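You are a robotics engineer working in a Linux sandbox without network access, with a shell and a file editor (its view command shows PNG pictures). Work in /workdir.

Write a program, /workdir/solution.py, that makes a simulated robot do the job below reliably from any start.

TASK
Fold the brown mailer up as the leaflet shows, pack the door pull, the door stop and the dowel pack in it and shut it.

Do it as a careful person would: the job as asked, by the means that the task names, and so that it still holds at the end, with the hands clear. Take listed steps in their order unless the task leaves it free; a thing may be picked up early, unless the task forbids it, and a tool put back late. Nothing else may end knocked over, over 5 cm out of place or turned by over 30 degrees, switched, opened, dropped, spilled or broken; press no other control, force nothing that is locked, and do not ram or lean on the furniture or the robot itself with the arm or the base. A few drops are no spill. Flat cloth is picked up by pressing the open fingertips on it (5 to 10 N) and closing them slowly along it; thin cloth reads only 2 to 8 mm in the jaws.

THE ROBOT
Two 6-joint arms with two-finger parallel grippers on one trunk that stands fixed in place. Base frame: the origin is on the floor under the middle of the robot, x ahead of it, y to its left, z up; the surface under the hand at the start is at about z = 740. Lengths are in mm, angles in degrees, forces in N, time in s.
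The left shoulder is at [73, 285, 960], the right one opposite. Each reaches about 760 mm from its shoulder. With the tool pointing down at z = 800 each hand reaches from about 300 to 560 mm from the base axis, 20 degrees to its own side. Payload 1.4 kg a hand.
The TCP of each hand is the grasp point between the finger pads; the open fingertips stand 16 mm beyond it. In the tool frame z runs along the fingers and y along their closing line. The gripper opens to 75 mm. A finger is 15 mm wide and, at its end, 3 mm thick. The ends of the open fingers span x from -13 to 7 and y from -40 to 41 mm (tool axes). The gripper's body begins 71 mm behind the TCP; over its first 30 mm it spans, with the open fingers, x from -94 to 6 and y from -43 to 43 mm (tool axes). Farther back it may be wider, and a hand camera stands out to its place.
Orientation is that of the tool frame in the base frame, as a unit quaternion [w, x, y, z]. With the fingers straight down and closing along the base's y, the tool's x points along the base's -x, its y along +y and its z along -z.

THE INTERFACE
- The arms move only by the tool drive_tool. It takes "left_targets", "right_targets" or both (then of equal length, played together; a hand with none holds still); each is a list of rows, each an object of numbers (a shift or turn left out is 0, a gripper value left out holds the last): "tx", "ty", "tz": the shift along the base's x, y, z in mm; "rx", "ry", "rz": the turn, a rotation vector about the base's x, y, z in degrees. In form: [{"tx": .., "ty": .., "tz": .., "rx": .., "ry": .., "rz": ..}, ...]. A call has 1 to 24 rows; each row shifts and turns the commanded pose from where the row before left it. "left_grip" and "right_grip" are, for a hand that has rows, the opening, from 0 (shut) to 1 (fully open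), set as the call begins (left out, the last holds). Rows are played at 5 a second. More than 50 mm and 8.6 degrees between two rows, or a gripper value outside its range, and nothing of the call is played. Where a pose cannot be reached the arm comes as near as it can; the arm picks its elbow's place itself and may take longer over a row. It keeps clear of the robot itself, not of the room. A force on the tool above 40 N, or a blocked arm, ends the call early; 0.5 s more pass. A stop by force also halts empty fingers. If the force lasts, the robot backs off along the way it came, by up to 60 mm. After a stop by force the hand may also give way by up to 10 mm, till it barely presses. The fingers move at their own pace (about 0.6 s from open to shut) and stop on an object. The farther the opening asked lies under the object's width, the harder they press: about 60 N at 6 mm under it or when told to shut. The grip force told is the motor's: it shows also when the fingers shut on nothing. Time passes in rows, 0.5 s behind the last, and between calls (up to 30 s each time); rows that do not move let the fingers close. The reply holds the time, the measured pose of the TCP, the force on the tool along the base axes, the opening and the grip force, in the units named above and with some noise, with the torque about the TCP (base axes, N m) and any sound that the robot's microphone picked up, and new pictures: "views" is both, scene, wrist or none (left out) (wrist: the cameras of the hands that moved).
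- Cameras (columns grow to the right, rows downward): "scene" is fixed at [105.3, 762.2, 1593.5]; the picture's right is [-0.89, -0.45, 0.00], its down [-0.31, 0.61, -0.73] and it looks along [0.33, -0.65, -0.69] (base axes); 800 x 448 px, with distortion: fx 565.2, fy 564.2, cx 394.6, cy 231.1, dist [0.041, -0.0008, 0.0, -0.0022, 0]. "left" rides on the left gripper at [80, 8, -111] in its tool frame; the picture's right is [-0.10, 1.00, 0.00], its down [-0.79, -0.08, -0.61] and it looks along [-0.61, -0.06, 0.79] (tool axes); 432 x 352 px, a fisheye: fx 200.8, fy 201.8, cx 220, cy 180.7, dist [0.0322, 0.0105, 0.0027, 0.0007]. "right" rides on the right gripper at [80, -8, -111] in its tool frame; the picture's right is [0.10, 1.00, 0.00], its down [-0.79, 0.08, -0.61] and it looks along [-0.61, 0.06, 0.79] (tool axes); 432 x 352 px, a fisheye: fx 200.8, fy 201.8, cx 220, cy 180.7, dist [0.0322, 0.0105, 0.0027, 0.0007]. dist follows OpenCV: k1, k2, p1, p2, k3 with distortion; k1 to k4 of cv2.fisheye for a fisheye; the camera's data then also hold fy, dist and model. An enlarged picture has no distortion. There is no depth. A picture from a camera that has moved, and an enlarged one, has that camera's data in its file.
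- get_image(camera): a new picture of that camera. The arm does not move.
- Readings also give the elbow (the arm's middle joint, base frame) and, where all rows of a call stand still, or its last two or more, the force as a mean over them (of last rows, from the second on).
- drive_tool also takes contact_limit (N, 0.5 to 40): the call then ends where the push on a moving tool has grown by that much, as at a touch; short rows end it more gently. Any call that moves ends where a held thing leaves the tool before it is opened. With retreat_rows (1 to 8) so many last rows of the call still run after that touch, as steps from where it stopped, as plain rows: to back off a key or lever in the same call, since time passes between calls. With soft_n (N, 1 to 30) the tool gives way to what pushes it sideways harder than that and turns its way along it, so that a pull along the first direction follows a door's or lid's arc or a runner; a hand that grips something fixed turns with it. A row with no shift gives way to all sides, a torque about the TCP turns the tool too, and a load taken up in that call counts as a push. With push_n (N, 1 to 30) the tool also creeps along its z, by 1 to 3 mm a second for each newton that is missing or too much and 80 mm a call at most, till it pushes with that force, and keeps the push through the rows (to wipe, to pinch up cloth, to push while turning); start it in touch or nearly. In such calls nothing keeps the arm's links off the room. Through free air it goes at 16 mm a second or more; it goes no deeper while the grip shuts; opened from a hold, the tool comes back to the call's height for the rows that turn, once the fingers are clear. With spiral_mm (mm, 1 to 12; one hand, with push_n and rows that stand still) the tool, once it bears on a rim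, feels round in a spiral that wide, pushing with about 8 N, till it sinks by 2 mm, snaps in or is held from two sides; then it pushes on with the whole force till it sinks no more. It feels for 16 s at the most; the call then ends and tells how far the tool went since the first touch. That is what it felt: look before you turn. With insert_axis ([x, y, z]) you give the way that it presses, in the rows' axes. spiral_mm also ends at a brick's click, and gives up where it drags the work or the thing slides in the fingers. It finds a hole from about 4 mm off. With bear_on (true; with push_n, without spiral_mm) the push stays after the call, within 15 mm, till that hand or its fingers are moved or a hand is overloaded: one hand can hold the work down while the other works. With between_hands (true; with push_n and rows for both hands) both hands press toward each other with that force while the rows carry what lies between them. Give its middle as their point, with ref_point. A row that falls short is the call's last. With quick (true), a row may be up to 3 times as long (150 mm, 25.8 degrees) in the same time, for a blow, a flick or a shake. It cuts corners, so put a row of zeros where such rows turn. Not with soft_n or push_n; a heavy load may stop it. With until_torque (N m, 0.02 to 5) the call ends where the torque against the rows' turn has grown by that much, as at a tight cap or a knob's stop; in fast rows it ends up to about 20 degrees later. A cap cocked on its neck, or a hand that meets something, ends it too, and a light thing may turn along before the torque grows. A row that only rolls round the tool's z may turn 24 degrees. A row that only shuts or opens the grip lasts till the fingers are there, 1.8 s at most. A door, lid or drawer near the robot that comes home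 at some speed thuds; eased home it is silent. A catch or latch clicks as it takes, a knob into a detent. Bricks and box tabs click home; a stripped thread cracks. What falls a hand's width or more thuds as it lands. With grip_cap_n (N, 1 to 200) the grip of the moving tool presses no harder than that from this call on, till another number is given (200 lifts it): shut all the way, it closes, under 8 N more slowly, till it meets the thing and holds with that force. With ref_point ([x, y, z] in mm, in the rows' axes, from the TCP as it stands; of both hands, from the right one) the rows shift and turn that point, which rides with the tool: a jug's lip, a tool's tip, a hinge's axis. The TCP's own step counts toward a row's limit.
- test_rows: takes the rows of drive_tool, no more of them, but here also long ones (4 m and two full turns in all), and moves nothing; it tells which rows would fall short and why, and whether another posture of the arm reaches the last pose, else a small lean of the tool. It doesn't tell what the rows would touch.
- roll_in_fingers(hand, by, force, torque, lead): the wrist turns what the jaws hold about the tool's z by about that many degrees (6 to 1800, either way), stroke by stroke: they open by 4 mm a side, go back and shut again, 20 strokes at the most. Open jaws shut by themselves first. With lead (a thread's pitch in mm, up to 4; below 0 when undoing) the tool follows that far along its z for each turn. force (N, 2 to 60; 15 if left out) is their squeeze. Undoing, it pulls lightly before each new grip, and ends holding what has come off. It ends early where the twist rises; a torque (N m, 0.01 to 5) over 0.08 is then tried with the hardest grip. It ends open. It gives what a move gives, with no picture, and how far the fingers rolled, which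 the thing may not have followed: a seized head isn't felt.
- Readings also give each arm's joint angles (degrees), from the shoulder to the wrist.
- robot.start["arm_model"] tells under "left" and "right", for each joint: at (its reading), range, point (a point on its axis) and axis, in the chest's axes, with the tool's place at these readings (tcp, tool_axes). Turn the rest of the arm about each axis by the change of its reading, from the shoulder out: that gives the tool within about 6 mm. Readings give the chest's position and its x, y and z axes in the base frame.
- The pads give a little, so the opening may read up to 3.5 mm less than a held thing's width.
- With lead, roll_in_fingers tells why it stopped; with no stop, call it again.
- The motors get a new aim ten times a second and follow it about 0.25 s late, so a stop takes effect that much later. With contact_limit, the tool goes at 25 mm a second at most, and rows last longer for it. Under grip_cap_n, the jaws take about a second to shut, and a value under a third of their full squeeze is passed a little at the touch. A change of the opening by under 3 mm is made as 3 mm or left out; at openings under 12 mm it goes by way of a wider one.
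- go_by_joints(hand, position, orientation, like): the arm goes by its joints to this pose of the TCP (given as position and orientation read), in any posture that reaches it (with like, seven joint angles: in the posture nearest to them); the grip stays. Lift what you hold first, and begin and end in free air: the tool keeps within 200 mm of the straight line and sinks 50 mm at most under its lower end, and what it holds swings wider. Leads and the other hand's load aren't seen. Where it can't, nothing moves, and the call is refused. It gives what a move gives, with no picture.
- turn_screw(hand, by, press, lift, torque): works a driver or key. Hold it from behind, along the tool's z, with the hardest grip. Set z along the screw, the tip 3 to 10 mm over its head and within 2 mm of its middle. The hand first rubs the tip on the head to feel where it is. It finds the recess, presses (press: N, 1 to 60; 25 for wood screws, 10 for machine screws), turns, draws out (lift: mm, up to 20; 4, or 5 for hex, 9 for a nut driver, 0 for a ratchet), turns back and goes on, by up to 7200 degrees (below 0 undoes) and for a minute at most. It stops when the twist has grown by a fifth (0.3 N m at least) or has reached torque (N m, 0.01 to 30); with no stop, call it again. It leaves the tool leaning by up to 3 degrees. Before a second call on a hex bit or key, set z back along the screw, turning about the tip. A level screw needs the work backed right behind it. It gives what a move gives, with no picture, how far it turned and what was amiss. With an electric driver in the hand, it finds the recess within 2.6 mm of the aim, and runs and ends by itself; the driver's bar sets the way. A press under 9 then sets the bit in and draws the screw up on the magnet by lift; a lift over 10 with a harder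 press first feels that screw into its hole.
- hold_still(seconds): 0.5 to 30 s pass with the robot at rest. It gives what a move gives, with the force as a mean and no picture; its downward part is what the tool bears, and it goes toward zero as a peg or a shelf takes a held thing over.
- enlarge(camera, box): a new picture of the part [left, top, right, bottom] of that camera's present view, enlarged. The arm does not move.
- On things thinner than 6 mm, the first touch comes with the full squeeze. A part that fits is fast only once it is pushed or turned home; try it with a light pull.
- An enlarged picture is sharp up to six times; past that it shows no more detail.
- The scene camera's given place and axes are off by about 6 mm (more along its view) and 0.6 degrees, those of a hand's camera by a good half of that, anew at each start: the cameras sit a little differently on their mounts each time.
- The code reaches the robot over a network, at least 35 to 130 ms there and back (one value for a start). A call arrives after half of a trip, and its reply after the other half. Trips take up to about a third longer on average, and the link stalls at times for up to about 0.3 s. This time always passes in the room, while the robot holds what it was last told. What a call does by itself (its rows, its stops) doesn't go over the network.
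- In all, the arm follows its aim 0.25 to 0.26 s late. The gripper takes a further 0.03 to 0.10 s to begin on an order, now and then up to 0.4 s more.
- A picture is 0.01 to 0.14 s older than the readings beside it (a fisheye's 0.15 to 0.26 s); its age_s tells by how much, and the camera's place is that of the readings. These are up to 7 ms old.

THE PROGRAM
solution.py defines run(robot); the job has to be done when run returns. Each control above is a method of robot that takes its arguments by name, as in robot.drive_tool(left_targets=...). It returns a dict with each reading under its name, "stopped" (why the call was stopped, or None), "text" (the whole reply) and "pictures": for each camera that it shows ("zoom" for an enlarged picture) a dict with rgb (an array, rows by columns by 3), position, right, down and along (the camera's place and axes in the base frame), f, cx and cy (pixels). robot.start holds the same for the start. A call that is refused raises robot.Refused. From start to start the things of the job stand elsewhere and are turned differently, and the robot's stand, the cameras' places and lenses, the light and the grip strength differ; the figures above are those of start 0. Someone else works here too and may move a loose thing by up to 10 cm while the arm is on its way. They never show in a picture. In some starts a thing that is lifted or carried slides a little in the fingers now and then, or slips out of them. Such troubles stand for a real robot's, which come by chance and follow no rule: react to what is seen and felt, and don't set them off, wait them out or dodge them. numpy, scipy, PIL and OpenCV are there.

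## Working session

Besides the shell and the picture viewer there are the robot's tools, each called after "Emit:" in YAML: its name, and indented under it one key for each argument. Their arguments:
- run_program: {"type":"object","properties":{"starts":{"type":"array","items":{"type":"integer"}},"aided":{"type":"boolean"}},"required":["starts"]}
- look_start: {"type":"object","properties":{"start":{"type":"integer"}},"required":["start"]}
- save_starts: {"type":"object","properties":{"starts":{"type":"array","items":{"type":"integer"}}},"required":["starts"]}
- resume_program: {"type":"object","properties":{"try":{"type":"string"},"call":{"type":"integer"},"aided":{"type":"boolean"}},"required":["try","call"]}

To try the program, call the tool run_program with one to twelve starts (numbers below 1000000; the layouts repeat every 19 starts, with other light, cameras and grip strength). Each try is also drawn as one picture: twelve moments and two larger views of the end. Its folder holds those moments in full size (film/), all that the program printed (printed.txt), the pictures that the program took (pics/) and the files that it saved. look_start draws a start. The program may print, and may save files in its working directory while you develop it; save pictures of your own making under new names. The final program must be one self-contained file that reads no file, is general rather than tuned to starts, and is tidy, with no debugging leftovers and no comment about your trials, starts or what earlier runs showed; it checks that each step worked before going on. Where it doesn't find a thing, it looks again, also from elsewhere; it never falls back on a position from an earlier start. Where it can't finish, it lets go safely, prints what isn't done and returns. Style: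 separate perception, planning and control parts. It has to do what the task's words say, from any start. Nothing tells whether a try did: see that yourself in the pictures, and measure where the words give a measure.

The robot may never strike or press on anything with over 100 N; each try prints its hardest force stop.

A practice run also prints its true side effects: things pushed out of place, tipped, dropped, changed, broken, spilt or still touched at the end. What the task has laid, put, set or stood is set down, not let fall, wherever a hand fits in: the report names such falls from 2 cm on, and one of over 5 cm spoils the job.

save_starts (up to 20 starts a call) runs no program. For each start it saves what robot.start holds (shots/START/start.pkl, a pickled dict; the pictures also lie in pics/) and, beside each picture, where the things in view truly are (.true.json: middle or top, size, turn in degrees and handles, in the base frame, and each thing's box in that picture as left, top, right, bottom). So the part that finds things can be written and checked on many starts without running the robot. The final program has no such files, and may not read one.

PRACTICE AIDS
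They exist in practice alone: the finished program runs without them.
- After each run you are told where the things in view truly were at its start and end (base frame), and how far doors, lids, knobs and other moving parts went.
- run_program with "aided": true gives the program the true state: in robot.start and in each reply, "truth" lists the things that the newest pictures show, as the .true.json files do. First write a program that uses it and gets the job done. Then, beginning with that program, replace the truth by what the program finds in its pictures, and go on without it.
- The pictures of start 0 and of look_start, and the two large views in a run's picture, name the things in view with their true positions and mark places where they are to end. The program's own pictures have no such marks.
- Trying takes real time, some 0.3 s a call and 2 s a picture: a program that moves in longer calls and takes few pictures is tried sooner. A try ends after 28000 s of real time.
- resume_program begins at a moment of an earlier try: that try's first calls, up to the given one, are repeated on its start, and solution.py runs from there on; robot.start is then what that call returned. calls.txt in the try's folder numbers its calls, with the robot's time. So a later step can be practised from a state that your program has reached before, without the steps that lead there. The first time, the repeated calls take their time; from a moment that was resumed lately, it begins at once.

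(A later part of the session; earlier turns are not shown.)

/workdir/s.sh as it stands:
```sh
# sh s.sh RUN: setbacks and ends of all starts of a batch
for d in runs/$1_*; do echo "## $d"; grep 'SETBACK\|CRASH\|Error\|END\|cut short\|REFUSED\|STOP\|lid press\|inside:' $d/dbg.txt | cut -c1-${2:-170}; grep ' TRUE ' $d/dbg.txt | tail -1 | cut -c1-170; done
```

Emit:
run_program:
  starts: [53,55,58,60,65,66,67,68,69,73,76,78]
  aided: true

```text
start 53: the program ran to its end; ended at 1926 s after 867 calls; force stops 0; side effects: none; picture: runs/112_start53/film.png
truly, at the start (base frame, mm): brown mailer middle [404.0, -89.0, 741.0], turned 40.0 degrees; door pull middle [373.0, 333.0, 748.0], turned 37.0 degrees; brown mailer inside top [402.0, -86.0, 743.0], turned 40.0 degrees; door stop middle [469.0, -408.0, 748.0], turned -77.0 degrees; dowel pack middle [592.0, -385.0, 748.0], turned 36.0 degrees; brown mailer lid middle [276.0, 63.0, 741.0], turned to -0.0 degrees (shut 90.0, open 0.0); brown mailer tuck flap middle [215.0, 136.0, 741.0], turned to -0.0 degrees (shut 90.0, open 0.0); brown mailer back wall middle [340.0, -12.0, 741.0], turned to -0.0 degrees (shut 90.0, open 0.0); brown mailer left lid wing middle [181.0, -16.0, 741.0], turned to 0.0 degrees (shut 90.0, open 0.0); brown mailer right lid wing middle [371.0, 144.0, 741.0], turned to 0.0 degrees (shut 90.0, open 0.0); brown mailer left back ear middle [238.0, -99.0, 741.0], turned to 0.0 degrees (shut 90.0, open 0.0); brown mailer right back ear middle [443.0, 73.0, 741.0], turned to 0.0 degrees (shut 90.0, open 0.0); brown mailer left wall top middle [263.0, -208.0, 741.0], turned to 0.0 degrees (shut 90.0, open 0.0); brown mailer left front ear middle [366.0, -251.0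, 741.0], turned to -0.0 degrees (shut 90.0, open 0.0); brown mailer left inner wall middle [233.0, -233.0, 741.0], turned to 0.0 degrees (shut 90.0, open 0.0); brown mailer left outer wall middle [293.0, -183.0, 741.0], turned to 0.0 degrees (shut 90.0, open 0.0)
truly, at the end (base frame, mm): brown mailer front wall middle [523.0, -203.0, 778.0], turned to 89.3 degrees (shut 90.0, open 0.0)
truly, parts that move: brown mailer lid turns from 90 (shut) to 0 (open) degrees: -0 at the start, -7.7 to 91.1 on the way, 91.1 at the end; brown mailer tuck flap turns from 90 (shut) to 0 (open) degrees: -0 at the start, -1.2 to 128.5 on the way, 88.6 at the end; brown mailer back wall turns from 90 (shut) to 0 (open) degrees: -0 at the start, -0.1 to 147.7 on the way, 91 at the end; brown mailer left lid wing turns from 90 (shut) to 0 (open) degrees: 0 at the start, -7.8 to 94.9 on the way, 89.2 at the end; brown mailer right lid wing turns from 90 (shut) to 0 (open) degrees: 0 at the start, 0 to 95.8 on the way, 89.2 at the end; brown mailer left back ear turns from 90 (shut) to 0 (open) degrees: 0 at the start, -29.7 to 138.9 on the way, 89.6 at the end; brown mailer right back ear turns from 90 (shut) to 0 (open) degrees: 0 at the start, -29.7 to 149.9 on the way, 89.6 at the end; brown mailer left wall top turns from 90 (shut) to 0 (open) degrees: 0 at the start, 0 to 87.7 on the way, 86.6 at the end
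The mailer is folded, packed and shut.

start 55: the program ran to its end; ended at 1336 s after 577 calls; force stops 0; side effects: none; picture: runs/112_start55/film.png
truly, at the start (base frame, mm): brown mailer middle [428.0, -50.0, 741.0], turned -76.0 degrees; door pull middle [460.0, 273.0, 748.0], turned -46.0 degrees; brown mailer inside top [432.0, -50.0, 743.0], turned -76.0 degrees; door stop middle [317.0, -288.0, 748.0], turned 139.0 degrees; dowel pack middle [668.0, -311.0, 748.0], turned 138.0 degrees; brown mailer left front ear middle [300.0, 56.0, 741.0], turned to -0.0 degrees (shut 90.0, open 0.0); brown mailer front wall middle [331.0, -74.0, 741.0], turned to 0.0 degrees (shut 90.0, open 0.0); brown mailer left outer wall middle [394.0, 90.0, 741.0], turned to 0.0 degrees (shut 90.0, open 0.0); brown mailer left wall top middle [385.0, 129.0, 741.0], turned to 0.0 degrees (shut 90.0, open 0.0); brown mailer right front ear middle [363.0, -204.0, 741.0], turned to -0.0 degrees (shut 90.0, open 0.0); brown mailer left inner wall middle [375.0, 167.0, 741.0], turned to 0.0 degrees (shut 90.0, open 0.0); brown mailer right outer wall middle [462.0, -191.0, 741.0], turned to 0.0 degrees (shut 90.0, open 0.0); brown mailer right wall top middle [472.0, -230.0, 741.0], turned to 0.0 degrees (shut 90.0, open 0.0); brown mailer left back ear middle [493.0, 103.0, 741.0], turned to 0.0 degrees (shut 90.0, open 0.0); brown mailer right inner wall middle [481.0, -268.0, 741.0], turned to 0.0 degrees (shut 90.0, open 0.0); brown mailer back wall middle [526.0, -27.0, 741.0], turned to -0.0 degrees (shut 90.0, open 0.0)
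truly, at the end (base frame, mm): brown mailer front wall middle [522.0, -195.0, 778.0], turned to 89.3 degrees (shut 90.0, open 0.0); brown mailer tuck flap middle [524.0, -193.0, 777.0], turned to 88.6 degrees (shut 90.0, open 0.0)
truly, parts that move: brown mailer left front ear turns from 90 (shut) to 0 (open) degrees: -0 at the start, -13.8 to 153.2 on the way, 89.6 at the end; brown mailer front wall turns from 90 (shut) to 0 (open) degrees: 0 at the start, 0 to 141.7 on the way, 89.3 at the end; brown mailer left outer wall turns from 90 (shut) to 0 (open) degrees: 0 at the start, 0 to 90.3 on the way, 89.6 at the end; brown mailer left wall top turns from 90 (shut) to 0 (open) degrees: 0 at the start, 0 to 99 on the way, 89.5 at the end; brown mailer right front ear turns from 90 (shut) to 0 (open) degrees: -0 at the start, -13.8 to 148.8 on the way, 89.6 at the end; brown mailer left inner wall turns from 90 (shut) to 0 (open) degrees: 0 at the start, 0 to 110.4 on the way, 89.9 at the end; brown mailer right outer wall turns from 90 (shut) to 0 (open) degrees: 0 at the start, 0 to 90.3 on the way, 89.6 at the end; brown mailer right wall top turns from 90 (shut) to 0 (open) degrees: 0 at the start, 0 to 99.1 on the way, 89.8 at the end
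The mailer is folded, packed and shut.

start 58: the program ran to its end; ended at 1235 s after 523 calls; force stops 0; side effects: none; picture: runs/112_start58/film.png
truly, at the start (base frame, mm): brown mailer middle [341.0, -116.0, 741.0], turned -99.0 degrees; door pull middle [368.0, 265.0, 748.0], turned -38.0 degrees; brown mailer inside top [345.0, -116.0, 743.0], turned -99.0 degrees; door stop middle [454.0, -393.0, 748.0], turned 13.0 degrees; dowel pack middle [397.0, -544.0, 748.0], turned 112.0 degrees; brown mailer left front ear middle [265.0, 32.0, 741.0], turned to -0.0 degrees (shut 90.0, open 0.0); brown mailer front wall middle [243.0, -99.0, 741.0], turned to 0.0 degrees (shut 90.0, open 0.0); brown mailer left outer wall middle [365.0, 27.0, 741.0], turned to 0.0 degrees (shut 90.0, open 0.0); brown mailer left wall top middle [371.0, 67.0, 741.0], turned to 0.0 degrees (shut 90.0, open 0.0); brown mailer right wall top middle [312.0, -298.0, 741.0], turned to 0.0 degrees (shut 90.0, open 0.0); brown mailer right outer wall middle [318.0, -259.0, 741.0], turned to -0.0 degrees (shut 90.0, open 0.0); brown mailer right inner wall middle [305.0, -337.0, 741.0], turned to 0.0 degrees (shut 90.0, open 0.0); brown mailer right front ear middle [222.0, -232.0, 741.0], turned to -0.0 degrees (shut 90.0, open 0.0); brown mailer left inner wall middle [378.0, 105.0, 741.0], turned to 0.0 degrees (shut 90.0, open 0.0); brown mailer left back ear middle [461.0, 0.0, 741.0], turned to 0.0 degrees (shut 90.0, open 0.0); brown mailer right back ear middle [418.0, -264.0, 741.0], turned to 0.0 degrees (shut 90.0, open 0.0)
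truly, at the end (base frame, mm): brown mailer front wall middle [509.0, -223.0, 778.0], turned to 89.3 degrees (shut 90.0, open 0.0)
truly, parts that move: brown mailer left front ear turns from 90 (shut) to 0 (open) degrees: -0 at the start, -14.1 to 150.4 on the way, 89.6 at the end; brown mailer front wall turns from 90 (shut) to 0 (open) degrees: 0 at the start, 0 to 141.8 on the way, 89.3 at the end; brown mailer left outer wall turns from 90 (shut) to 0 (open) degrees: 0 at the start, 0 to 90.3 on the way, 89.6 at the end; brown mailer left wall top turns from 90 (shut) to 0 (open) degrees: 0 at the start, 0 to 99.2 on the way, 89.8 at the end; brown mailer right wall top turns from 90 (shut) to 0 (open) degrees: 0 at the start, 0 to 99 on the way, 90.3 at the end; brown mailer right outer wall turns from 90 (shut) to 0 (open) degrees: -0 at the start, -0 to 90.3 on the way, 89.6 at the end; brown mailer right inner wall turns from 90 (shut) to 0 (open) degrees: 0 at the start, 0 to 108.1 on the way, 89.1 at the end; brown mailer right front ear turns from 90 (shut) to 0 (open) degrees: -0 at the start, -14.1 to 152.3 on the way, 89.6 at the end
The mailer is folded, packed and shut.

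start 60: the program ran to its end; ended at 1243 s after 540 calls; force stops 0; side effects: none; picture: runs/112_start60/film.png
truly, at the start (base frame, mm): brown mailer middle [302.0, -102.0, 741.0], turned -114.0 degrees; door pull middle [272.0, 197.0, 748.0], turned -156.0 degrees; brown mailer inside top [305.0, -104.0, 743.0], turned -114.0 degrees; door stop middle [296.0, -415.0, 748.0], turned 79.0 degrees; dowel pack middle [515.0, -435.0, 748.0], turned -150.0 degrees; brown mailer right inner wall middle [209.0, -306.0, 741.0], turned to 0.0 degrees (shut 90.0, open 0.0); brown mailer right wall top middle [225.0, -270.0, 741.0], turned to 0.0 degrees (shut 90.0, open 0.0); brown mailer right outer wall middle [242.0, -234.0, 741.0], turned to 0.0 degrees (shut 90.0, open 0.0); brown mailer left front ear middle [266.0, 61.0, 741.0], turned to -0.0 degrees (shut 90.0, open 0.0); brown mailer front wall middle [210.0, -61.0, 741.0], turned to 0.0 degrees (shut 90.0, open 0.0); brown mailer left outer wall middle [361.0, 30.0, 741.0], turned to 0.0 degrees (shut 90.0, open 0.0); brown mailer right back ear middle [337.0, -265.0, 741.0], turned to 0.0 degrees (shut 90.0, open 0.0); brown mailer left wall top middle [378.0, 67.0, 741.0], turned to 0.0 degrees (shut 90.0, open 0.0); brown mailer right front ear middle [156.0, -183.0, 741.0], turned to -0.0 degrees (shut 90.0, open 0.0); brown mailer left inner wall middle [394.0, 102.0, 741.0], turned to 0.0 degrees (shut 90.0, open 0.0); brown mailer left back ear middle [447.0, -21.0, 741.0], turned to 0.0 degrees (shut 90.0, open 0.0)
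truly, at the end (base frame, mm): brown mailer front wall middle [506.0, -213.0, 778.0], turned to 89.3 degrees (shut 90.0, open 0.0); brown mailer tuck flap middle [508.0, -211.0, 777.0], turned to 88.6 degrees (shut 90.0, open 0.0)
truly, parts that move: brown mailer right inner wall turns from 90 (shut) to 0 (open) degrees: 0 at the start, 0 to 107.2 on the way, 89.4 at the end; brown mailer right wall top turns from 90 (shut) to 0 (open) degrees: 0 at the start, 0 to 98.7 on the way, 90 at the end; brown mailer right outer wall turns from 90 (shut) to 0 (open) degrees: 0 at the start, 0 to 90.3 on the way, 89.6 at the end; brown mailer left front ear turns from 90 (shut) to 0 (open) degrees: -0 at the start, -14.9 to 150.6 on the way, 89.6 at the end; brown mailer front wall turns from 90 (shut) to 0 (open) degrees: 0 at the start, 0 to 142.2 on the way, 89.3 at the end; brown mailer left outer wall turns from 90 (shut) to 0 (open) degrees: 0 at the start, 0 to 90.3 on the way, 89.6 at the end; brown mailer right back ear turns from 90 (shut) to 0 (open) degrees: 0 at the start, -48.9 to 150.9 on the way, 89.6 at the end; brown mailer left wall top turns from 90 (shut) to 0 (open) degrees: 0 at the start, 0 to 99.1 on the way, 90 at the end
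The mailer is folded, packed and shut.

start 65: the program ran to its end; ended at 1355 s after 588 calls; force stops 1, the hardest at 43 N; side effects: none; picture: runs/112_start65/film.png
truly, at the start (base frame, mm): brown mailer middle [431.0, 74.0, 741.0], turned -135.0 degrees; door pull middle [417.0, 365.0, 748.0], turned 145.0 degrees; brown mailer inside top [434.0, 71.0, 743.0], turned -135.0 degrees; door stop middle [280.0, -244.0, 748.0], turned -73.0 degrees; dowel pack middle [407.0, -245.0, 748.0], turned 86.0 degrees; brown mailer right inner wall middle [273.0, -85.0, 741.0], turned to 0.0 degrees (shut 90.0, open 0.0); brown mailer front wall middle [360.0, 145.0, 741.0], turned to 0.0 degrees (shut 90.0, open 0.0); brown mailer right wall top middle [301.0, -57.0, 741.0], turned to 0.0 degrees (shut 90.0, open 0.0); brown mailer right outer wall middle [329.0, -29.0, 741.0], turned to 0.0 degrees (shut 90.0, open 0.0); brown mailer right back ear middle [407.0, -91.0, 741.0], turned to 0.0 degrees (shut 90.0, open 0.0); brown mailer left front ear middle [455.0, 239.0, 741.0], turned to -0.0 degrees (shut 90.0, open 0.0); brown mailer right front ear middle [266.0, 49.0, 741.0], turned to -0.0 degrees (shut 90.0, open 0.0); brown mailer right lid wing middle [485.0, -155.0, 741.0], turned to 0.0 degrees (shut 90.0, open 0.0); brown mailer left outer wall middle [533.0, 177.0, 741.0], turned to 0.0 degrees (shut 90.0, open 0.0); brown mailer left wall top middle [561.0, 205.0, 741.0], turned to 0.0 degrees (shut 90.0, open 0.0); brown mailer back wall middle [502.0, 3.0, 741.0], turned to -0.0 degrees (shut 90.0, open 0.0)
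truly, at the end (base frame, mm): brown mailer front wall middle [538.0, -203.0, 778.0], turned to 89.3 degrees (shut 90.0, open 0.0)
truly, parts that move: brown mailer right inner wall turns from 90 (shut) to 0 (open) degrees: 0 at the start, 0 to 110.6 on the way, 91.1 at the end; brown mailer front wall turns from 90 (shut) to 0 (open) degrees: 0 at the start, 0 to 139.3 on the way, 89.3 at the end; brown mailer right wall top turns from 90 (shut) to 0 (open) degrees: 0 at the start, 0 to 99 on the way, 88.4 at the end; brown mailer right outer wall turns from 90 (shut) to 0 (open) degrees: 0 at the start, 0 to 90.3 on the way, 89.6 at the end; brown mailer right back ear turns from 90 (shut) to 0 (open) degrees: 0 at the start, -27.8 to 154.8 on the way, 89.6 at the end; brown mailer left front ear turns from 90 (shut) to 0 (open) degrees: -0 at the start, -8.8 to 152.8 on the way, 89.6 at the end; brown mailer right front ear turns from 90 (shut) to 0 (open) degrees: -0 at the start, -8.8 to 154.7 on the way, 89.6 at the end; brown mailer right lid wing turns from 90 (shut) to 0 (open) degrees: 0 at the start, -0.7 to 94 on the way, 89.2 at the end
The mailer is folded, packed and shut.

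start 66: the program ran to its end; ended at 1334 s after 590 calls; force stops 0; side effects: none; picture: runs/112_start66/film.png
truly, at the start (base frame, mm): brown mailer middle [402.0, 36.0, 741.0], turned 24.0 degrees; door pull middle [512.0, 413.0, 748.0], turned -178.0 degrees; brown mailer inside top [400.0, 40.0, 743.0], turned 24.0 degrees; door stop middle [385.0, -252.0, 748.0], turned -24.0 degrees; dowel pack middle [632.0, -178.0, 748.0], turned -175.0 degrees; brown mailer lid middle [320.0, 218.0, 741.0], turned to -0.0 degrees (shut 90.0, open 0.0); brown mailer back wall middle [361.0, 128.0, 741.0], turned to -0.0 degrees (shut 90.0, open 0.0); brown mailer left lid wing middle [207.0, 168.0, 741.0], turned to 0.0 degrees (shut 90.0, open 0.0); brown mailer left back ear middle [239.0, 72.0, 741.0], turned to 0.0 degrees (shut 90.0, open 0.0); brown mailer tuck flap middle [282.0, 305.0, 741.0], turned to -0.0 degrees (shut 90.0, open 0.0); brown mailer right lid wing middle [434.0, 269.0, 741.0], turned to 0.0 degrees (shut 90.0, open 0.0); brown mailer left outer wall middle [269.0, -23.0, 741.0], turned to -0.0 degrees (shut 90.0, open 0.0); brown mailer right back ear middle [484.0, 181.0, 741.0], turned to 0.0 degrees (shut 90.0, open 0.0); brown mailer left wall top middle [233.0, -39.0, 741.0], turned to 0.0 degrees (shut 90.0, open 0.0); brown mailer left inner wall middle [197.0, -55.0, 741.0], turned to 0.0 degrees (shut 90.0, open 0.0); brown mailer right outer wall middle [534.0, 95.0, 741.0], turned to 0.0 degrees (shut 90.0, open 0.0)
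truly, at the end (base frame, mm): brown mailer front wall middle [506.0, -229.0, 778.0], turned to 89.3 degrees (shut 90.0, open 0.0); brown mailer right wall top middle [615.0, -288.0, 814.0], turned to 91.6 degrees (shut 90.0, open 0.0)
truly, parts that move: brown mailer lid turns from 90 (shut) to 0 (open) degrees: -0 at the start, -9.1 to 91.1 on the way, 91.1 at the end; brown mailer back wall turns from 90 (shut) to 0 (open) degrees: -0 at the start, -0.4 to 150.2 on the way, 91 at the end; brown mailer left lid wing turns from 90 (shut) to 0 (open) degrees: 0 at the start, -6.9 to 95.8 on the way, 89.2 at the end; brown mailer left back ear turns from 90 (shut) to 0 (open) degrees: 0 at the start, -40.9 to 149.3 on the way, 89.6 at the end; brown mailer tuck flap turns from 90 (shut) to 0 (open) degrees: -0 at the start, -1.6 to 128.4 on the way, 88.5 at the end; brown mailer right lid wing turns from 90 (shut) to 0 (open) degrees: 0 at the start, 0 to 95.5 on the way, 89.2 at the end; brown mailer left outer wall turns from 90 (shut) to 0 (open) degrees: -0 at the start, -0 to 90.3 on the way, 89.6 at the end; brown mailer right back ear turns from 90 (shut) to 0 (open) degrees: 0 at the start, -40.9 to 151.6 on the way, 89.6 at the end
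The mailer is folded, packed and shut.

start 67: the program ran to its end; ended at 1376 s after 585 calls; force stops 0; side effects: none; picture: runs/112_start67/film.png
truly, at the start (base frame, mm): brown mailer middle [464.0, 186.0, 741.0], turned 154.0 degrees; door pull middle [502.0, 425.0, 748.0], turned -131.0 degrees; brown mailer inside top [462.0, 182.0, 743.0], turned 154.0 degrees; door stop middle [545.0, -324.0, 748.0], turned -153.0 degrees; dowel pack middle [394.0, -235.0, 748.0], turned 30.0 degrees; brown mailer right outer wall middle [334.0, 250.0, 741.0], turned to -0.0 degrees (shut 90.0, open 0.0); brown mailer right back ear middle [300.0, 156.0, 741.0], turned to 0.0 degrees (shut 90.0, open 0.0); brown mailer tuck flap middle [333.0, -78.0, 741.0], turned to -0.0 degrees (shut 90.0, open 0.0); brown mailer right wall top middle [298.0, 268.0, 741.0], turned to 0.0 degrees (shut 90.0, open 0.0); brown mailer right inner wall middle [263.0, 285.0, 741.0], turned to 0.0 degrees (shut 90.0, open 0.0); brown mailer back wall middle [419.0, 96.0, 741.0], turned to -0.0 degrees (shut 90.0, open 0.0); brown mailer right front ear middle [388.0, 334.0, 741.0], turned to -0.0 degrees (shut 90.0, open 0.0); brown mailer right lid wing middle [264.0, 62.0, 741.0], turned to 0.0 degrees (shut 90.0, open 0.0); brown mailer lid middle [375.0, 7.0, 741.0], turned to -0.0 degrees (shut 90.0, open 0.0); brown mailer front wall middle [508.0, 276.0, 741.0], turned to 0.0 degrees (shut 90.0, open 0.0); brown mailer left lid wing middle [487.0, -48.0, 741.0], turned to 0.0 degrees (shut 90.0, open 0.0)
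truly, at the end (base frame, mm): brown mailer front wall middle [514.0, -210.0, 778.0], turned to 89.3 degrees (shut 90.0, open 0.0); brown mailer right wall top middle [618.0, -277.0, 815.0], turned to 89.6 degrees (shut 90.0, open 0.0)
truly, parts that move: brown mailer right outer wall turns from 90 (shut) to 0 (open) degrees: -0 at the start, -0 to 90.3 on the way, 89.6 at the end; brown mailer right back ear turns from 90 (shut) to 0 (open) degrees: 0 at the start, -46.2 to 148.1 on the way, 89.6 at the end; brown mailer tuck flap turns from 90 (shut) to 0 (open) degrees: -0 at the start, -0.8 to 120.9 on the way, 88.6 at the end; brown mailer right wall top turns from 90 (shut) to 0 (open) degrees: 0 at the start, 0 to 99 on the way, 89.6 at the end; brown mailer right inner wall turns from 90 (shut) to 0 (open) degrees: 0 at the start, 0 to 109.4 on the way, 89.8 at the end; brown mailer back wall turns from 90 (shut) to 0 (open) degrees: -0 at the start, -0.1 to 151.7 on the way, 91 at the end; brown mailer right front ear turns from 90 (shut) to 0 (open) degrees: -0 at the start, -5 to 154.3 on the way, 89.6 at the end; brown mailer right lid wing turns from 90 (shut) to 0 (open) degrees: 0 at the start, 0 to 96.7 on the way, 89.2 at the end
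The mailer is folded, packed and shut.

start 68: the program ran to its end; ended at 1297 s after 552 calls; force stops 0; side effects: none; picture: runs/112_start68/film.png
truly, at the start (base frame, mm): brown mailer middle [489.0, -19.0, 741.0], turned 130.0 degrees; door pull middle [545.0, 238.0, 748.0], turned -53.0 degrees; brown mailer inside top [486.0, -22.0, 743.0], turned 130.0 degrees; door stop middle [419.0, -429.0, 748.0], turned -135.0 degrees; dowel pack middle [718.0, -415.0, 748.0], turned -90.0 degrees; brown mailer right inner wall middle [344.0, 151.0, 741.0], turned to 0.0 degrees (shut 90.0, open 0.0); brown mailer right front ear middle [478.0, 147.0, 741.0], turned to -0.0 degrees (shut 90.0, open 0.0); brown mailer right wall top middle [370.0, 122.0, 741.0], turned to 0.0 degrees (shut 90.0, open 0.0); brown mailer left lid wing middle [418.0, -244.0, 741.0], turned to 0.0 degrees (shut 90.0, open 0.0); brown mailer tuck flap middle [265.0, -210.0, 741.0], turned to -0.0 degrees (shut 90.0, open 0.0); brown mailer right outer wall middle [396.0, 91.0, 741.0], turned to 0.0 degrees (shut 90.0, open 0.0)
truly, at the end (base frame, mm): brown mailer front wall middle [518.0, -194.0, 778.0], turned to 89.3 degrees (shut 90.0, open 0.0)
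truly, parts that move: brown mailer right inner wall turns from 90 (shut) to 0 (open) degrees: 0 at the start, 0 to 109 on the way, 89.2 at the end; brown mailer right front ear turns from 90 (shut) to 0 (open) degrees: -0 at the start, -14.1 to 152.4 on the way, 89.6 at the end; brown mailer right wall top turns from 90 (shut) to 0 (open) degrees: 0 at the start, 0 to 99 on the way, 90.2 at the end; brown mailer left lid wing turns from 90 (shut) to 0 (open) degrees: 0 at the start, -9.5 to 96.6 on the way, 89.2 at the end; brown mailer tuck flap turns from 90 (shut) to 0 (open) degrees: -0 at the start, -0.1 to 130.1 on the way, 88.6 at the end; brown mailer right outer wall turns from 90 (shut) to 0 (open) degrees: 0 at the start, 0 to 90.3 on the way, 89.6 at the end; brown mailer lid turns from 90 (shut) to 0 (open) degrees: -0 at the start, -12.2 to 91.1 on the way, 91.1 at the end; brown mailer left back ear turns from 90 (shut) to 0 (open) degrees: 0 at the start, -40 to 144.5 on the way, 89.6 at the end
The mailer is folded, packed and shut.

start 69: the program ran to its end; ended at 1429 s after 591 calls; force stops 2, the hardest at 48 N; side effects: none; picture: runs/112_start69/film.png
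truly, at the start (base frame, mm): brown mailer middle [359.0, -134.0, 741.0], turned -77.0 degrees; door pull middle [564.0, 327.0, 748.0], turned 63.0 degrees; brown mailer inside top [363.0, -133.0, 743.0], turned -77.0 degrees; door stop middle [588.0, -350.0, 748.0], turned 61.0 degrees; dowel pack middle [460.0, -478.0, 748.0], turned 80.0 degrees; brown mailer right front ear middle [293.0, -287.0, 741.0], turned to -0.0 degrees (shut 90.0, open 0.0); brown mailer left wall top middle [317.0, 46.0, 741.0], turned to 0.0 degrees (shut 90.0, open 0.0); brown mailer left outer wall middle [326.0, 7.0, 741.0], turned to 0.0 degrees (shut 90.0, open 0.0); brown mailer left inner wall middle [308.0, 84.0, 741.0], turned to 0.0 degrees (shut 90.0, open 0.0); brown mailer left front ear middle [232.0, -26.0, 741.0], turned to -0.0 degrees (shut 90.0, open 0.0); brown mailer right outer wall middle [392.0, -276.0, 741.0], turned to -0.0 degrees (shut 90.0, open 0.0); brown mailer front wall middle [261.0, -157.0, 741.0], turned to 0.0 degrees (shut 90.0, open 0.0); brown mailer right wall top middle [401.0, -314.0, 741.0], turned to 0.0 degrees (shut 90.0, open 0.0); brown mailer right inner wall middle [410.0, -353.0, 741.0], turned to 0.0 degrees (shut 90.0, open 0.0); brown mailer left back ear middle [425.0, 18.0, 741.0], turned to 0.0 degrees (shut 90.0, open 0.0); brown mailer right back ear middle [486.0, -242.0, 741.0], turned to 0.0 degrees (shut 90.0, open 0.0)
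truly, at the end (base frame, mm): brown mailer front wall middle [537.0, -195.0, 778.0], turned to 89.3 degrees (shut 90.0, open 0.0)
truly, parts that move: brown mailer right front ear turns from 90 (shut) to 0 (open) degrees: -0 at the start, -5.5 to 148.9 on the way, 89.6 at the end; brown mailer left wall top turns from 90 (shut) to 0 (open) degrees: 0 at the start, 0 to 97.3 on the way, 90 at the end; brown mailer left outer wall turns from 90 (shut) to 0 (open) degrees: 0 at the start, 0 to 90.3 on the way, 89.6 at the end; brown mailer left inner wall turns from 90 (shut) to 0 (open) degrees: 0 at the start, 0 to 110.3 on the way, 89.4 at the end; brown mailer left front ear turns from 90 (shut) to 0 (open) degrees: -0 at the start, -5.5 to 151.4 on the way, 89.6 at the end; brown mailer right outer wall turns from 90 (shut) to 0 (open) degrees: -0 at the start, -0 to 90.3 on the way, 89.6 at the end; brown mailer front wall turns from 90 (shut) to 0 (open) degrees: 0 at the start, 0 to 137.6 on the way, 89.3 at the end; brown mailer right wall top turns from 90 (shut) to 0 (open) degrees: 0 at the start, 0 to 99.1 on the way, 89.4 at the end
The mailer is folded, packed and shut.

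start 73: the program ran to its end; ended at 1391 s after 613 calls; force stops 0; side effects: none; picture: runs/112_start73/film.png
truly, at the start (base frame, mm): brown mailer middle [493.0, -71.0, 741.0], turned 154.0 degrees; door pull middle [527.0, 212.0, 748.0], turned -147.0 degrees; brown mailer inside top [491.0, -75.0, 743.0], turned 154.0 degrees; door stop middle [488.0, -489.0, 748.0], turned -29.0 degrees; dowel pack middle [620.0, -494.0, 748.0], turned -170.0 degrees; brown mailer right lid wing middle [293.0, -196.0, 741.0], turned to 0.0 degrees (shut 90.0, open 0.0); brown mailer lid middle [405.0, -250.0, 741.0], turned to -0.0 degrees (shut 90.0, open 0.0); brown mailer tuck flap middle [363.0, -336.0, 741.0], turned to -0.0 degrees (shut 90.0, open 0.0); brown mailer right back ear middle [329.0, -101.0, 741.0], turned to 0.0 degrees (shut 90.0, open 0.0); brown mailer back wall middle [449.0, -161.0, 741.0], turned to -0.0 degrees (shut 90.0, open 0.0); brown mailer left lid wing middle [517.0, -305.0, 741.0], turned to 0.0 degrees (shut 90.0, open 0.0); brown mailer right outer wall middle [363.0, -7.0, 741.0], turned to -0.0 degrees (shut 90.0, open 0.0); brown mailer right wall top middle [327.0, 10.0, 741.0], turned to 0.0 degrees (shut 90.0, open 0.0); brown mailer left back ear middle [570.0, -219.0, 741.0], turned to 0.0 degrees (shut 90.0, open 0.0); brown mailer right inner wall middle [292.0, 28.0, 741.0], turned to -0.0 degrees (shut 90.0, open 0.0); brown mailer left outer wall middle [623.0, -135.0, 741.0], turned to 0.0 degrees (shut 90.0, open 0.0)
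truly, at the end (base frame, mm): brown mailer front wall middle [512.0, -206.0, 778.0], turned to 89.3 degrees (shut 90.0, open 0.0); brown mailer tuck flap middle [515.0, -204.0, 777.0], turned to 88.6 degrees (shut 90.0, open 0.0); brown mailer right wall top middle [623.0, -260.0, 814.0], turned to 90.5 degrees (shut 90.0, open 0.0)
truly, parts that move: brown mailer right lid wing turns from 90 (shut) to 0 (open) degrees: 0 at the start, 0 to 95.4 on the way, 89.2 at the end; brown mailer lid turns from 90 (shut) to 0 (open) degrees: -0 at the start, -12.7 to 91.1 on the way, 91.1 at the end; brown mailer tuck flap turns from 90 (shut) to 0 (open) degrees: -0 at the start, -0.7 to 135.1 on the way, 88.6 at the end; brown mailer right back ear turns from 90 (shut) to 0 (open) degrees: 0 at the start, -53.6 to 149.1 on the way, 89.6 at the end; brown mailer back wall turns from 90 (shut) to 0 (open) degrees: -0 at the start, -0.1 to 153.7 on the way, 91 at the end; brown mailer left lid wing turns from 90 (shut) to 0 (open) degrees: 0 at the start, -8 to 94.8 on the way, 89.2 at the end; brown mailer right outer wall turns from 90 (shut) to 0 (open) degrees: -0 at the start, -0 to 90.3 on the way, 89.6 at the end; brown mailer right wall top turns from 90 (shut) to 0 (open) degrees: 0 at the start, 0 to 99 on the way, 90.5 at the end
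The mailer is folded, packed and shut.

start 76: the program ran to its end; ended at 1272 s after 539 calls; force stops 0; side effects: none; picture: runs/112_start76/film.png
truly, at the start (base frame, mm): brown mailer middle [299.0, -92.0, 741.0], turned -79.0 degrees; door pull middle [461.0, 186.0, 748.0], turned -121.0 degrees; brown mailer inside top [303.0, -91.0, 743.0], turned -79.0 degrees; door stop middle [433.0, -444.0, 748.0], turned -87.0 degrees; dowel pack middle [536.0, -273.0, 748.0], turned 114.0 degrees; brown mailer left outer wall middle [271.0, 51.0, 741.0], turned to 0.0 degrees (shut 90.0, open 0.0); brown mailer right inner wall middle [344.0, -311.0, 741.0], turned to 0.0 degrees (shut 90.0, open 0.0); brown mailer left wall top middle [263.0, 90.0, 741.0], turned to 0.0 degrees (shut 90.0, open 0.0); brown mailer right wall top middle [336.0, -273.0, 741.0], turned to 0.0 degrees (shut 90.0, open 0.0); brown mailer left front ear middle [176.0, 20.0, 741.0], turned to -0.0 degrees (shut 90.0, open 0.0); brown mailer left inner wall middle [255.0, 128.0, 741.0], turned to 0.0 degrees (shut 90.0, open 0.0); brown mailer left back ear middle [370.0, 59.0, 741.0], turned to 0.0 degrees (shut 90.0, open 0.0); brown mailer right outer wall middle [328.0, -234.0, 741.0], turned to -0.0 degrees (shut 90.0, open 0.0); brown mailer front wall middle [201.0, -111.0, 741.0], turned to 0.0 degrees (shut 90.0, open 0.0); brown mailer back wall middle [398.0, -72.0, 741.0], turned to -0.0 degrees (shut 90.0, open 0.0); brown mailer right back ear middle [423.0, -203.0, 741.0], turned to 0.0 degrees (shut 90.0, open 0.0)
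truly, at the end (base frame, mm): brown mailer middle [585.0, -136.0, 741.0], turned -58.0 degrees; door stop middle [603.0, -159.0, 751.0], turned 151.0 degrees; dowel pack middle [591.0, -82.0, 751.0], turned -57.0 degrees; brown mailer left lid wing middle [530.0, -55.0, 827.0], turned to 88.5 degrees (shut 90.0, open 0.0); brown mailer left wall top middle [530.0, -46.0, 815.0], turned to 88.6 degrees (shut 90.0, open 0.0); brown mailer left outer wall middle [528.0, -43.0, 778.0], turned to 89.6 degrees (shut 90.0, open 0.0); brown mailer left inner wall middle [532.0, -49.0, 779.0], turned to 90.8 degrees (shut 90.0, open 0.0); brown mailer lid middle [594.0, -130.0, 849.0], turned to 54.9 degrees (shut 90.0, open 0.0); brown mailer tuck flap middle [527.0, -172.0, 902.0], turned to 1.5 degrees (shut 90.0, open 0.0); brown mailer back wall middle [639.0, -103.0, 778.0], turned to 91.0 degrees (shut 90.0, open 0.0); brown mailer front wall middle [531.0, -169.0, 778.0], turned to 90.2 degrees (shut 90.0, open 0.0); brown mailer right lid wing middle [632.0, -221.0, 827.0], turned to 88.5 degrees (shut 90.0, open 0.0); brown mailer right wall top middle [640.0, -225.0, 815.0], turned to 89.0 degrees (shut 90.0, open 0.0); brown mailer right inner wall middle [638.0, -222.0, 779.0], turned to 90.4 degrees (shut 90.0, open 0.0); brown mailer right outer wall middle [642.0, -228.0, 778.0], turned to 89.6 degrees (shut 90.0, open 0.0); leaflet middle [727.0, 364.0, 873.0], turned -92.0 degrees
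truly, parts that move: brown mailer left outer wall turns from 90 (shut) to 0 (open) degrees: 0 at the start, 0 to 90.3 on the way, 89.6 at the end; brown mailer right inner wall turns from 90 (shut) to 0 (open) degrees: 0 at the start, 0 to 110.6 on the way, 90.4 at the end; brown mailer left wall top turns from 90 (shut) to 0 (open) degrees: 0 at the start, 0 to 89.7 on the way, 88.6 at the end; brown mailer right wall top turns from 90 (shut) to 0 (open) degrees: 0 at the start, 0 to 99.1 on the way, 89 at the end; brown mailer left front ear turns from 90 (shut) to 0 (open) degrees: -0 at the start, -13.9 to 153.5 on the way, 89.6 at the end; brown mailer left inner wall turns from 90 (shut) to 0 (open) degrees: 0 at the start, 0 to 109.6 on the way, 90.8 at the end; brown mailer left back ear turns from 90 (shut) to 0 (open) degrees: 0 at the start, -33.9 to 139 on the way, 89.6 at the end; brown mailer right outer wall turns from 90 (shut) to 0 (open) degrees: -0 at the start, -0 to 90.3 on the way, 89.6 at the end

start 78: the program ran to its end; ended at 1558 s after 678 calls; force stops 0; side effects: none; picture: runs/112_start78/film.png
truly, at the start (base frame, mm): brown mailer middle [381.0, -34.0, 741.0], turned 21.0 degrees; door pull middle [468.0, 334.0, 748.0], turned 106.0 degrees; brown mailer inside top [380.0, -30.0, 743.0], turned 21.0 degrees; door stop middle [218.0, -373.0, 748.0], turned -53.0 degrees; dowel pack middle [570.0, -373.0, 748.0], turned -101.0 degrees; brown mailer left back ear middle [220.0, 9.0, 741.0], turned to 0.0 degrees (shut 90.0, open 0.0); brown mailer back wall middle [344.0, 60.0, 741.0], turned to -0.0 degrees (shut 90.0, open 0.0); brown mailer left front ear middle [293.0, -175.0, 741.0], turned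 to -0.0 degrees (shut 90.0, open 0.0); brown mailer left lid wing middle [192.0, 107.0, 741.0], turned to 0.0 degrees (shut 90.0, open 0.0); brown mailer lid middle [308.0, 152.0, 741.0], turned to -0.0 degrees (shut 90.0, open 0.0); brown mailer left outer wall middle [246.0, -87.0, 741.0], turned to 0.0 degrees (shut 90.0, open 0.0); brown mailer left wall top middle [209.0, -102.0, 741.0], turned to 0.0 degrees (shut 90.0, open 0.0); brown mailer front wall middle [418.0, -128.0, 741.0], turned to 0.0 degrees (shut 90.0, open 0.0); brown mailer tuck flap middle [274.0, 240.0, 741.0], turned to -0.0 degrees (shut 90.0, open 0.0); brown mailer left inner wall middle [172.0, -116.0, 741.0], turned to 0.0 degrees (shut 90.0, open 0.0); brown mailer right back ear middle [470.0, 107.0, 741.0], turned to 0.0 degrees (shut 90.0, open 0.0)
truly, at the end (base frame, mm): brown mailer middle [423.0, 22.0, 741.0], turned -80.0 degrees; door pull middle [404.0, 28.0, 751.0], turned 99.0 degrees; brown mailer inside top [427.0, 23.0, 743.0], turned -80.0 degrees; door stop middle [218.0, -373.0, 748.0], turned -53.0 degrees; dowel pack middle [481.0, -486.0, 748.0], turned 155.0 degrees; brown mailer left lid wing middle [467.0, 156.0, 877.0], turned to -1.1 degrees (shut 90.0, open 0.0); brown mailer left wall top middle [405.0, 126.0, 815.0], turned to 89.4 degrees (shut 90.0, open 0.0); leaflet middle [643.0, 437.0, 873.0], turned -103.0 degrees; brown mailer left outer wall middle [405.0, 129.0, 778.0], turned to 89.6 degrees (shut 90.0, open 0.0)
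truly, parts that move: brown mailer left back ear turns from 90 (shut) to 0 (open) degrees: 0 at the start, -38.4 to 142.4 on the way, 89.6 at the end; brown mailer back wall turns from 90 (shut) to 0 (open) degrees: -0 at the start, -0.1 to 149.7 on the way, 89.5 at the end; brown mailer left front ear turns from 90 (shut) to 0 (open) degrees: -0 at the start, -11.4 to 149.1 on the way, 89.6 at the end; brown mailer left lid wing turns from 90 (shut) to 0 (open) degrees: 0 at the start, -8.1 to 0 on the way, -1.1 at the end; brown mailer lid turns from 90 (shut) to 0 (open) degrees: -0 at the start, -9.8 to 3.5 on the way, -0.4 at the end; brown mailer left outer wall turns from 90 (shut) to 0 (open) degrees: 0 at the start, 0 to 90.4 on the way, 89.6 at the end; brown mailer left wall top turns from 90 (shut) to 0 (open) degrees: 0 at the start, 0 to 98.3 on the way, 89.4 at the end; brown mailer front wall turns from 90 (shut) to 0 (open) degrees: 0 at the start, 0 to 140.6 on the way, 90 at the end
Stopped, because the door stop is not to be found. Not done: pack the door stop; pack the dowel pack; shut the lid.
```

```bash
cd /workdir && sh s.sh 112 150 2>&1 | grep -v "inside:\|lid press\|END t\| TRUE " | cut -c1-150; awk -F'[][]' '$2>=440 && $2<=520' runs/112_start78/dbg.txt | grep -v "true d" | cut -c1-160 | head -24; sed -n 4p runs/112_start78/dbg.txt | cut -c150-400; grep -A3 "== 3" runs/112_start78/dbg.txt | cut -c1-150
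```

```text
## runs/112_start53
[373] SETBACK the side wall did not stay over ['fold_side:2770']
[422] STOP stopped in row 4 (left hand): the arm was blocked; the commanded pose is now the measured one []
[422] SETBACK a move was cut short ['fold_side:2767', 'roll_side:2815', 'rub:2835', 'new:3114', 'go:1294', 'play:1311']
[486] SETBACK the side wall did not stay over ['fold_side:2770']
[546] SETBACK the side wall did not stay over ['fold_side:2770']
[605] SETBACK the side wall did not stay over ['fold_side:2770']
## runs/112_start55
[221] SETBACK the front wall did not stay up ['fold_front_wall:2670']
## runs/112_start58
[78] SETBACK the fingers missed the door pull ['clear_away:2330', 'park:2363', 'new:3114', 'transfer:2397', 'take:2438']
## runs/112_start60
[384] STOP stopped in row 8 (left hand): the held thing left the tool; the commanded pose is now the measured one []
[384] SETBACK a move was cut short ['pack:2376', 'new:3114', 'transfer:2399', 'set_down:2462', 'new:3114', 'go:1294', 'play:1311']
## runs/112_start65
[162] STOP stopped in row 17 (right hand): the force on the tool passed its limit at 43 N (the readings are from after the stop); the commanded pose i
[162] SETBACK a move was cut short ['lift_wall:2550', 'pry:2569', 'new:3114', 'go:1294', 'play:1311']
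[224] SETBACK the front wall did not stay up ['fold_front_wall:2670']
## runs/112_start66
## runs/112_start67
## runs/112_start68
## runs/112_start69
[141] STOP stopped in row 17 (right hand): the force on the tool passed its limit at 42 N (the readings are from after the stop); the commanded pose i
[141] SETBACK a move was cut short ['lift_wall:2550', 'pry:2569', 'new:3114', 'go:1294', 'play:1311']
[168] STOP stopped in row 17 (right hand): the force on the tool passed its limit at 48 N (the readings are from after the stop); the commanded pose i
[168] SETBACK a move was cut short ['lift_wall:2550', 'pry:2569', 'new:3114', 'go:1294', 'play:1311']
[193] STOP stopped in row 10 (right hand): the held thing left the tool; the commanded pose is now the measured one []
[193] SETBACK a move was cut short ['lift_wall:2550', 'pry:2569', 'new:3114', 'go:1294', 'play:1311']
## runs/112_start73
[460] STOP None ['right hand out of reach, approached as far as the arm can: row 10 (row 10: the arm is stretched; short by 3.0 mm and 1.0 degrees)']
[557] STOP stopped in row 4 (right hand): the arm was blocked; the commanded pose is now the measured one []
[557] SETBACK a move was cut short ['close_box:2881', 'insert_tuck:3019', 'new:3114', 'go:1294', 'play:1311']
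## runs/112_start76
[385] STOP stopped in row 17 (left hand): the held thing left the tool; the commanded pose is now the measured one []
[385] SETBACK a move was cut short ['pack:2376', 'new:3114', 'transfer:2399', 'set_down:2458', 'settle:1377', 'new:3114', 'go:1294', 'play:1311']
[424] SETBACK the door stop has been moved ['pack:2376', 'new:3114', 'transfer:2397', 'take:2429']
[498] SETBACK the fingers missed the card ['close_box:2880', 'crease_tuck:2957', 'nip:2215']
[510] SETBACK the right arm cannot reach there ['close_box:2877', 'carry_by_tuck:2930', 'approach:2208', 'travel:1335']
[517] SETBACK the right arm cannot reach there ['close_box:2877', 'carry_by_tuck:2930', 'approach:2208', 'travel:1335']
[524] SETBACK the right arm cannot reach there ['close_box:2877', 'carry_by_tuck:2930', 'approach:2208', 'travel:1335']
[531] SETBACK the right arm cannot reach there ['close_box:2877', 'carry_by_tuck:2930', 'approach:2208', 'travel:1335']
[538] SETBACK the right arm cannot reach there ['close_box:2877', 'carry_by_tuck:2930', 'approach:2208', 'travel:1335']
[539] cut short
## runs/112_start78
[498] SETBACK the door stop is not to be found ['pack:2369', 'within_reach:2334', 'locate:2142']
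[533] SETBACK the door stop is not to be found ['pack:2369', 'within_reach:2334', 'locate:2142']
[571] SETBACK the door stop is not to be found ['pack:2369', 'within_reach:2334', 'locate:2142']
[607] SETBACK the door stop is not to be found ['pack:2369', 'within_reach:2334', 'locate:2142']
[639] SETBACK the door stop is not to be found ['pack:2369', 'within_reach:2334', 'locate:2142']
[674] SETBACK the door stop is not to be found ['pack:2369', 'within_reach:2334', 'locate:2142']
[441] see q 0.96 425 18 -82 d [1.  1.2] 0.1 
[444] ware door pull 398 458 -154 lie 0 d [2.6 1.1] -0.3
[444] transfer left door pull cost 1 end 1 tilt 18 lean 0 put 0 to 404 15 98
[446] hover:
[446] ware door pull 402 460 -154 lie 0 d [7.5 0.8] -0.7
[465] see q 0.96 419 18 -80 d [1.3 1.6] -0.3 
[465] ware door pull 399 26 100 lie 0 d [-1.  1.] 0.7
[465]   inside: u -76.4 53.7 v -35.4 -1.3
[466]  TRUE 417 19 -79.7 tilt 0 back=90 front=90 Li=90 Lo=90 Lt=89 Ro=90 Rt=90
[466] == 17 pack the door stop  t=1090 cpu=78
[468] ware not seen
[470] see q 0.99 418 19 -80 d [0.7 1.4] -0.3 
[472] see q 0.99 418 19 -80 d [0.2 1.2] -0.3 
[472] ware not seen
[497] ware not seen
[498] ware not seen
[498] SETBACK the door stop is not to be found ['pack:2369', 'within_reach:2334', 'locate:2142']
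[498]  l tip [-475.8  -89.8  217.2] err [-2.7 -2.  -2.8] [-0.6 -0.2  0.4] gap 21.2
[498]  r tip [ 454.4 -249.   216.2] err [ 1.6  0.9 -3.8] [-0.2  0.1  0.7] gap 74.8
[499]  TRUE 417 19 -79.7 tilt 0 Li=90 Lo=90 Lt=89
[503] see lid/31 tuck/3 Rw/27 Lw/7 q 0.98 418 19 -80 d [0.8 1.3] -0.2 
[505] see q 0.98 418 18 -80 d [1.1 1.3] -0.4 
[507] see q 0.99 418 19 -80 d [0.3 1.2] -0.4 
[507] ware not seen
,-105) Rside(425,20,-82) table [ 113.9 -711.5] [820.5 596.8] {'door pull': (463, 336), 'door stop': (212, -378), 'dowel pack': (565, -381)}
[87] == 3 move the door stop out of the way  t=205 cpu=26
[87] == 4 move the dowel pack out of the way  t=205 cpu=27
[90] ware dowel pack 566 -380 80 lie 0 d [4.8 1.3] -179.1
[90] transfer right dowel pack cost 7 end -1 tilt 18 lean 0 put 0 to 477 -494 -25
```

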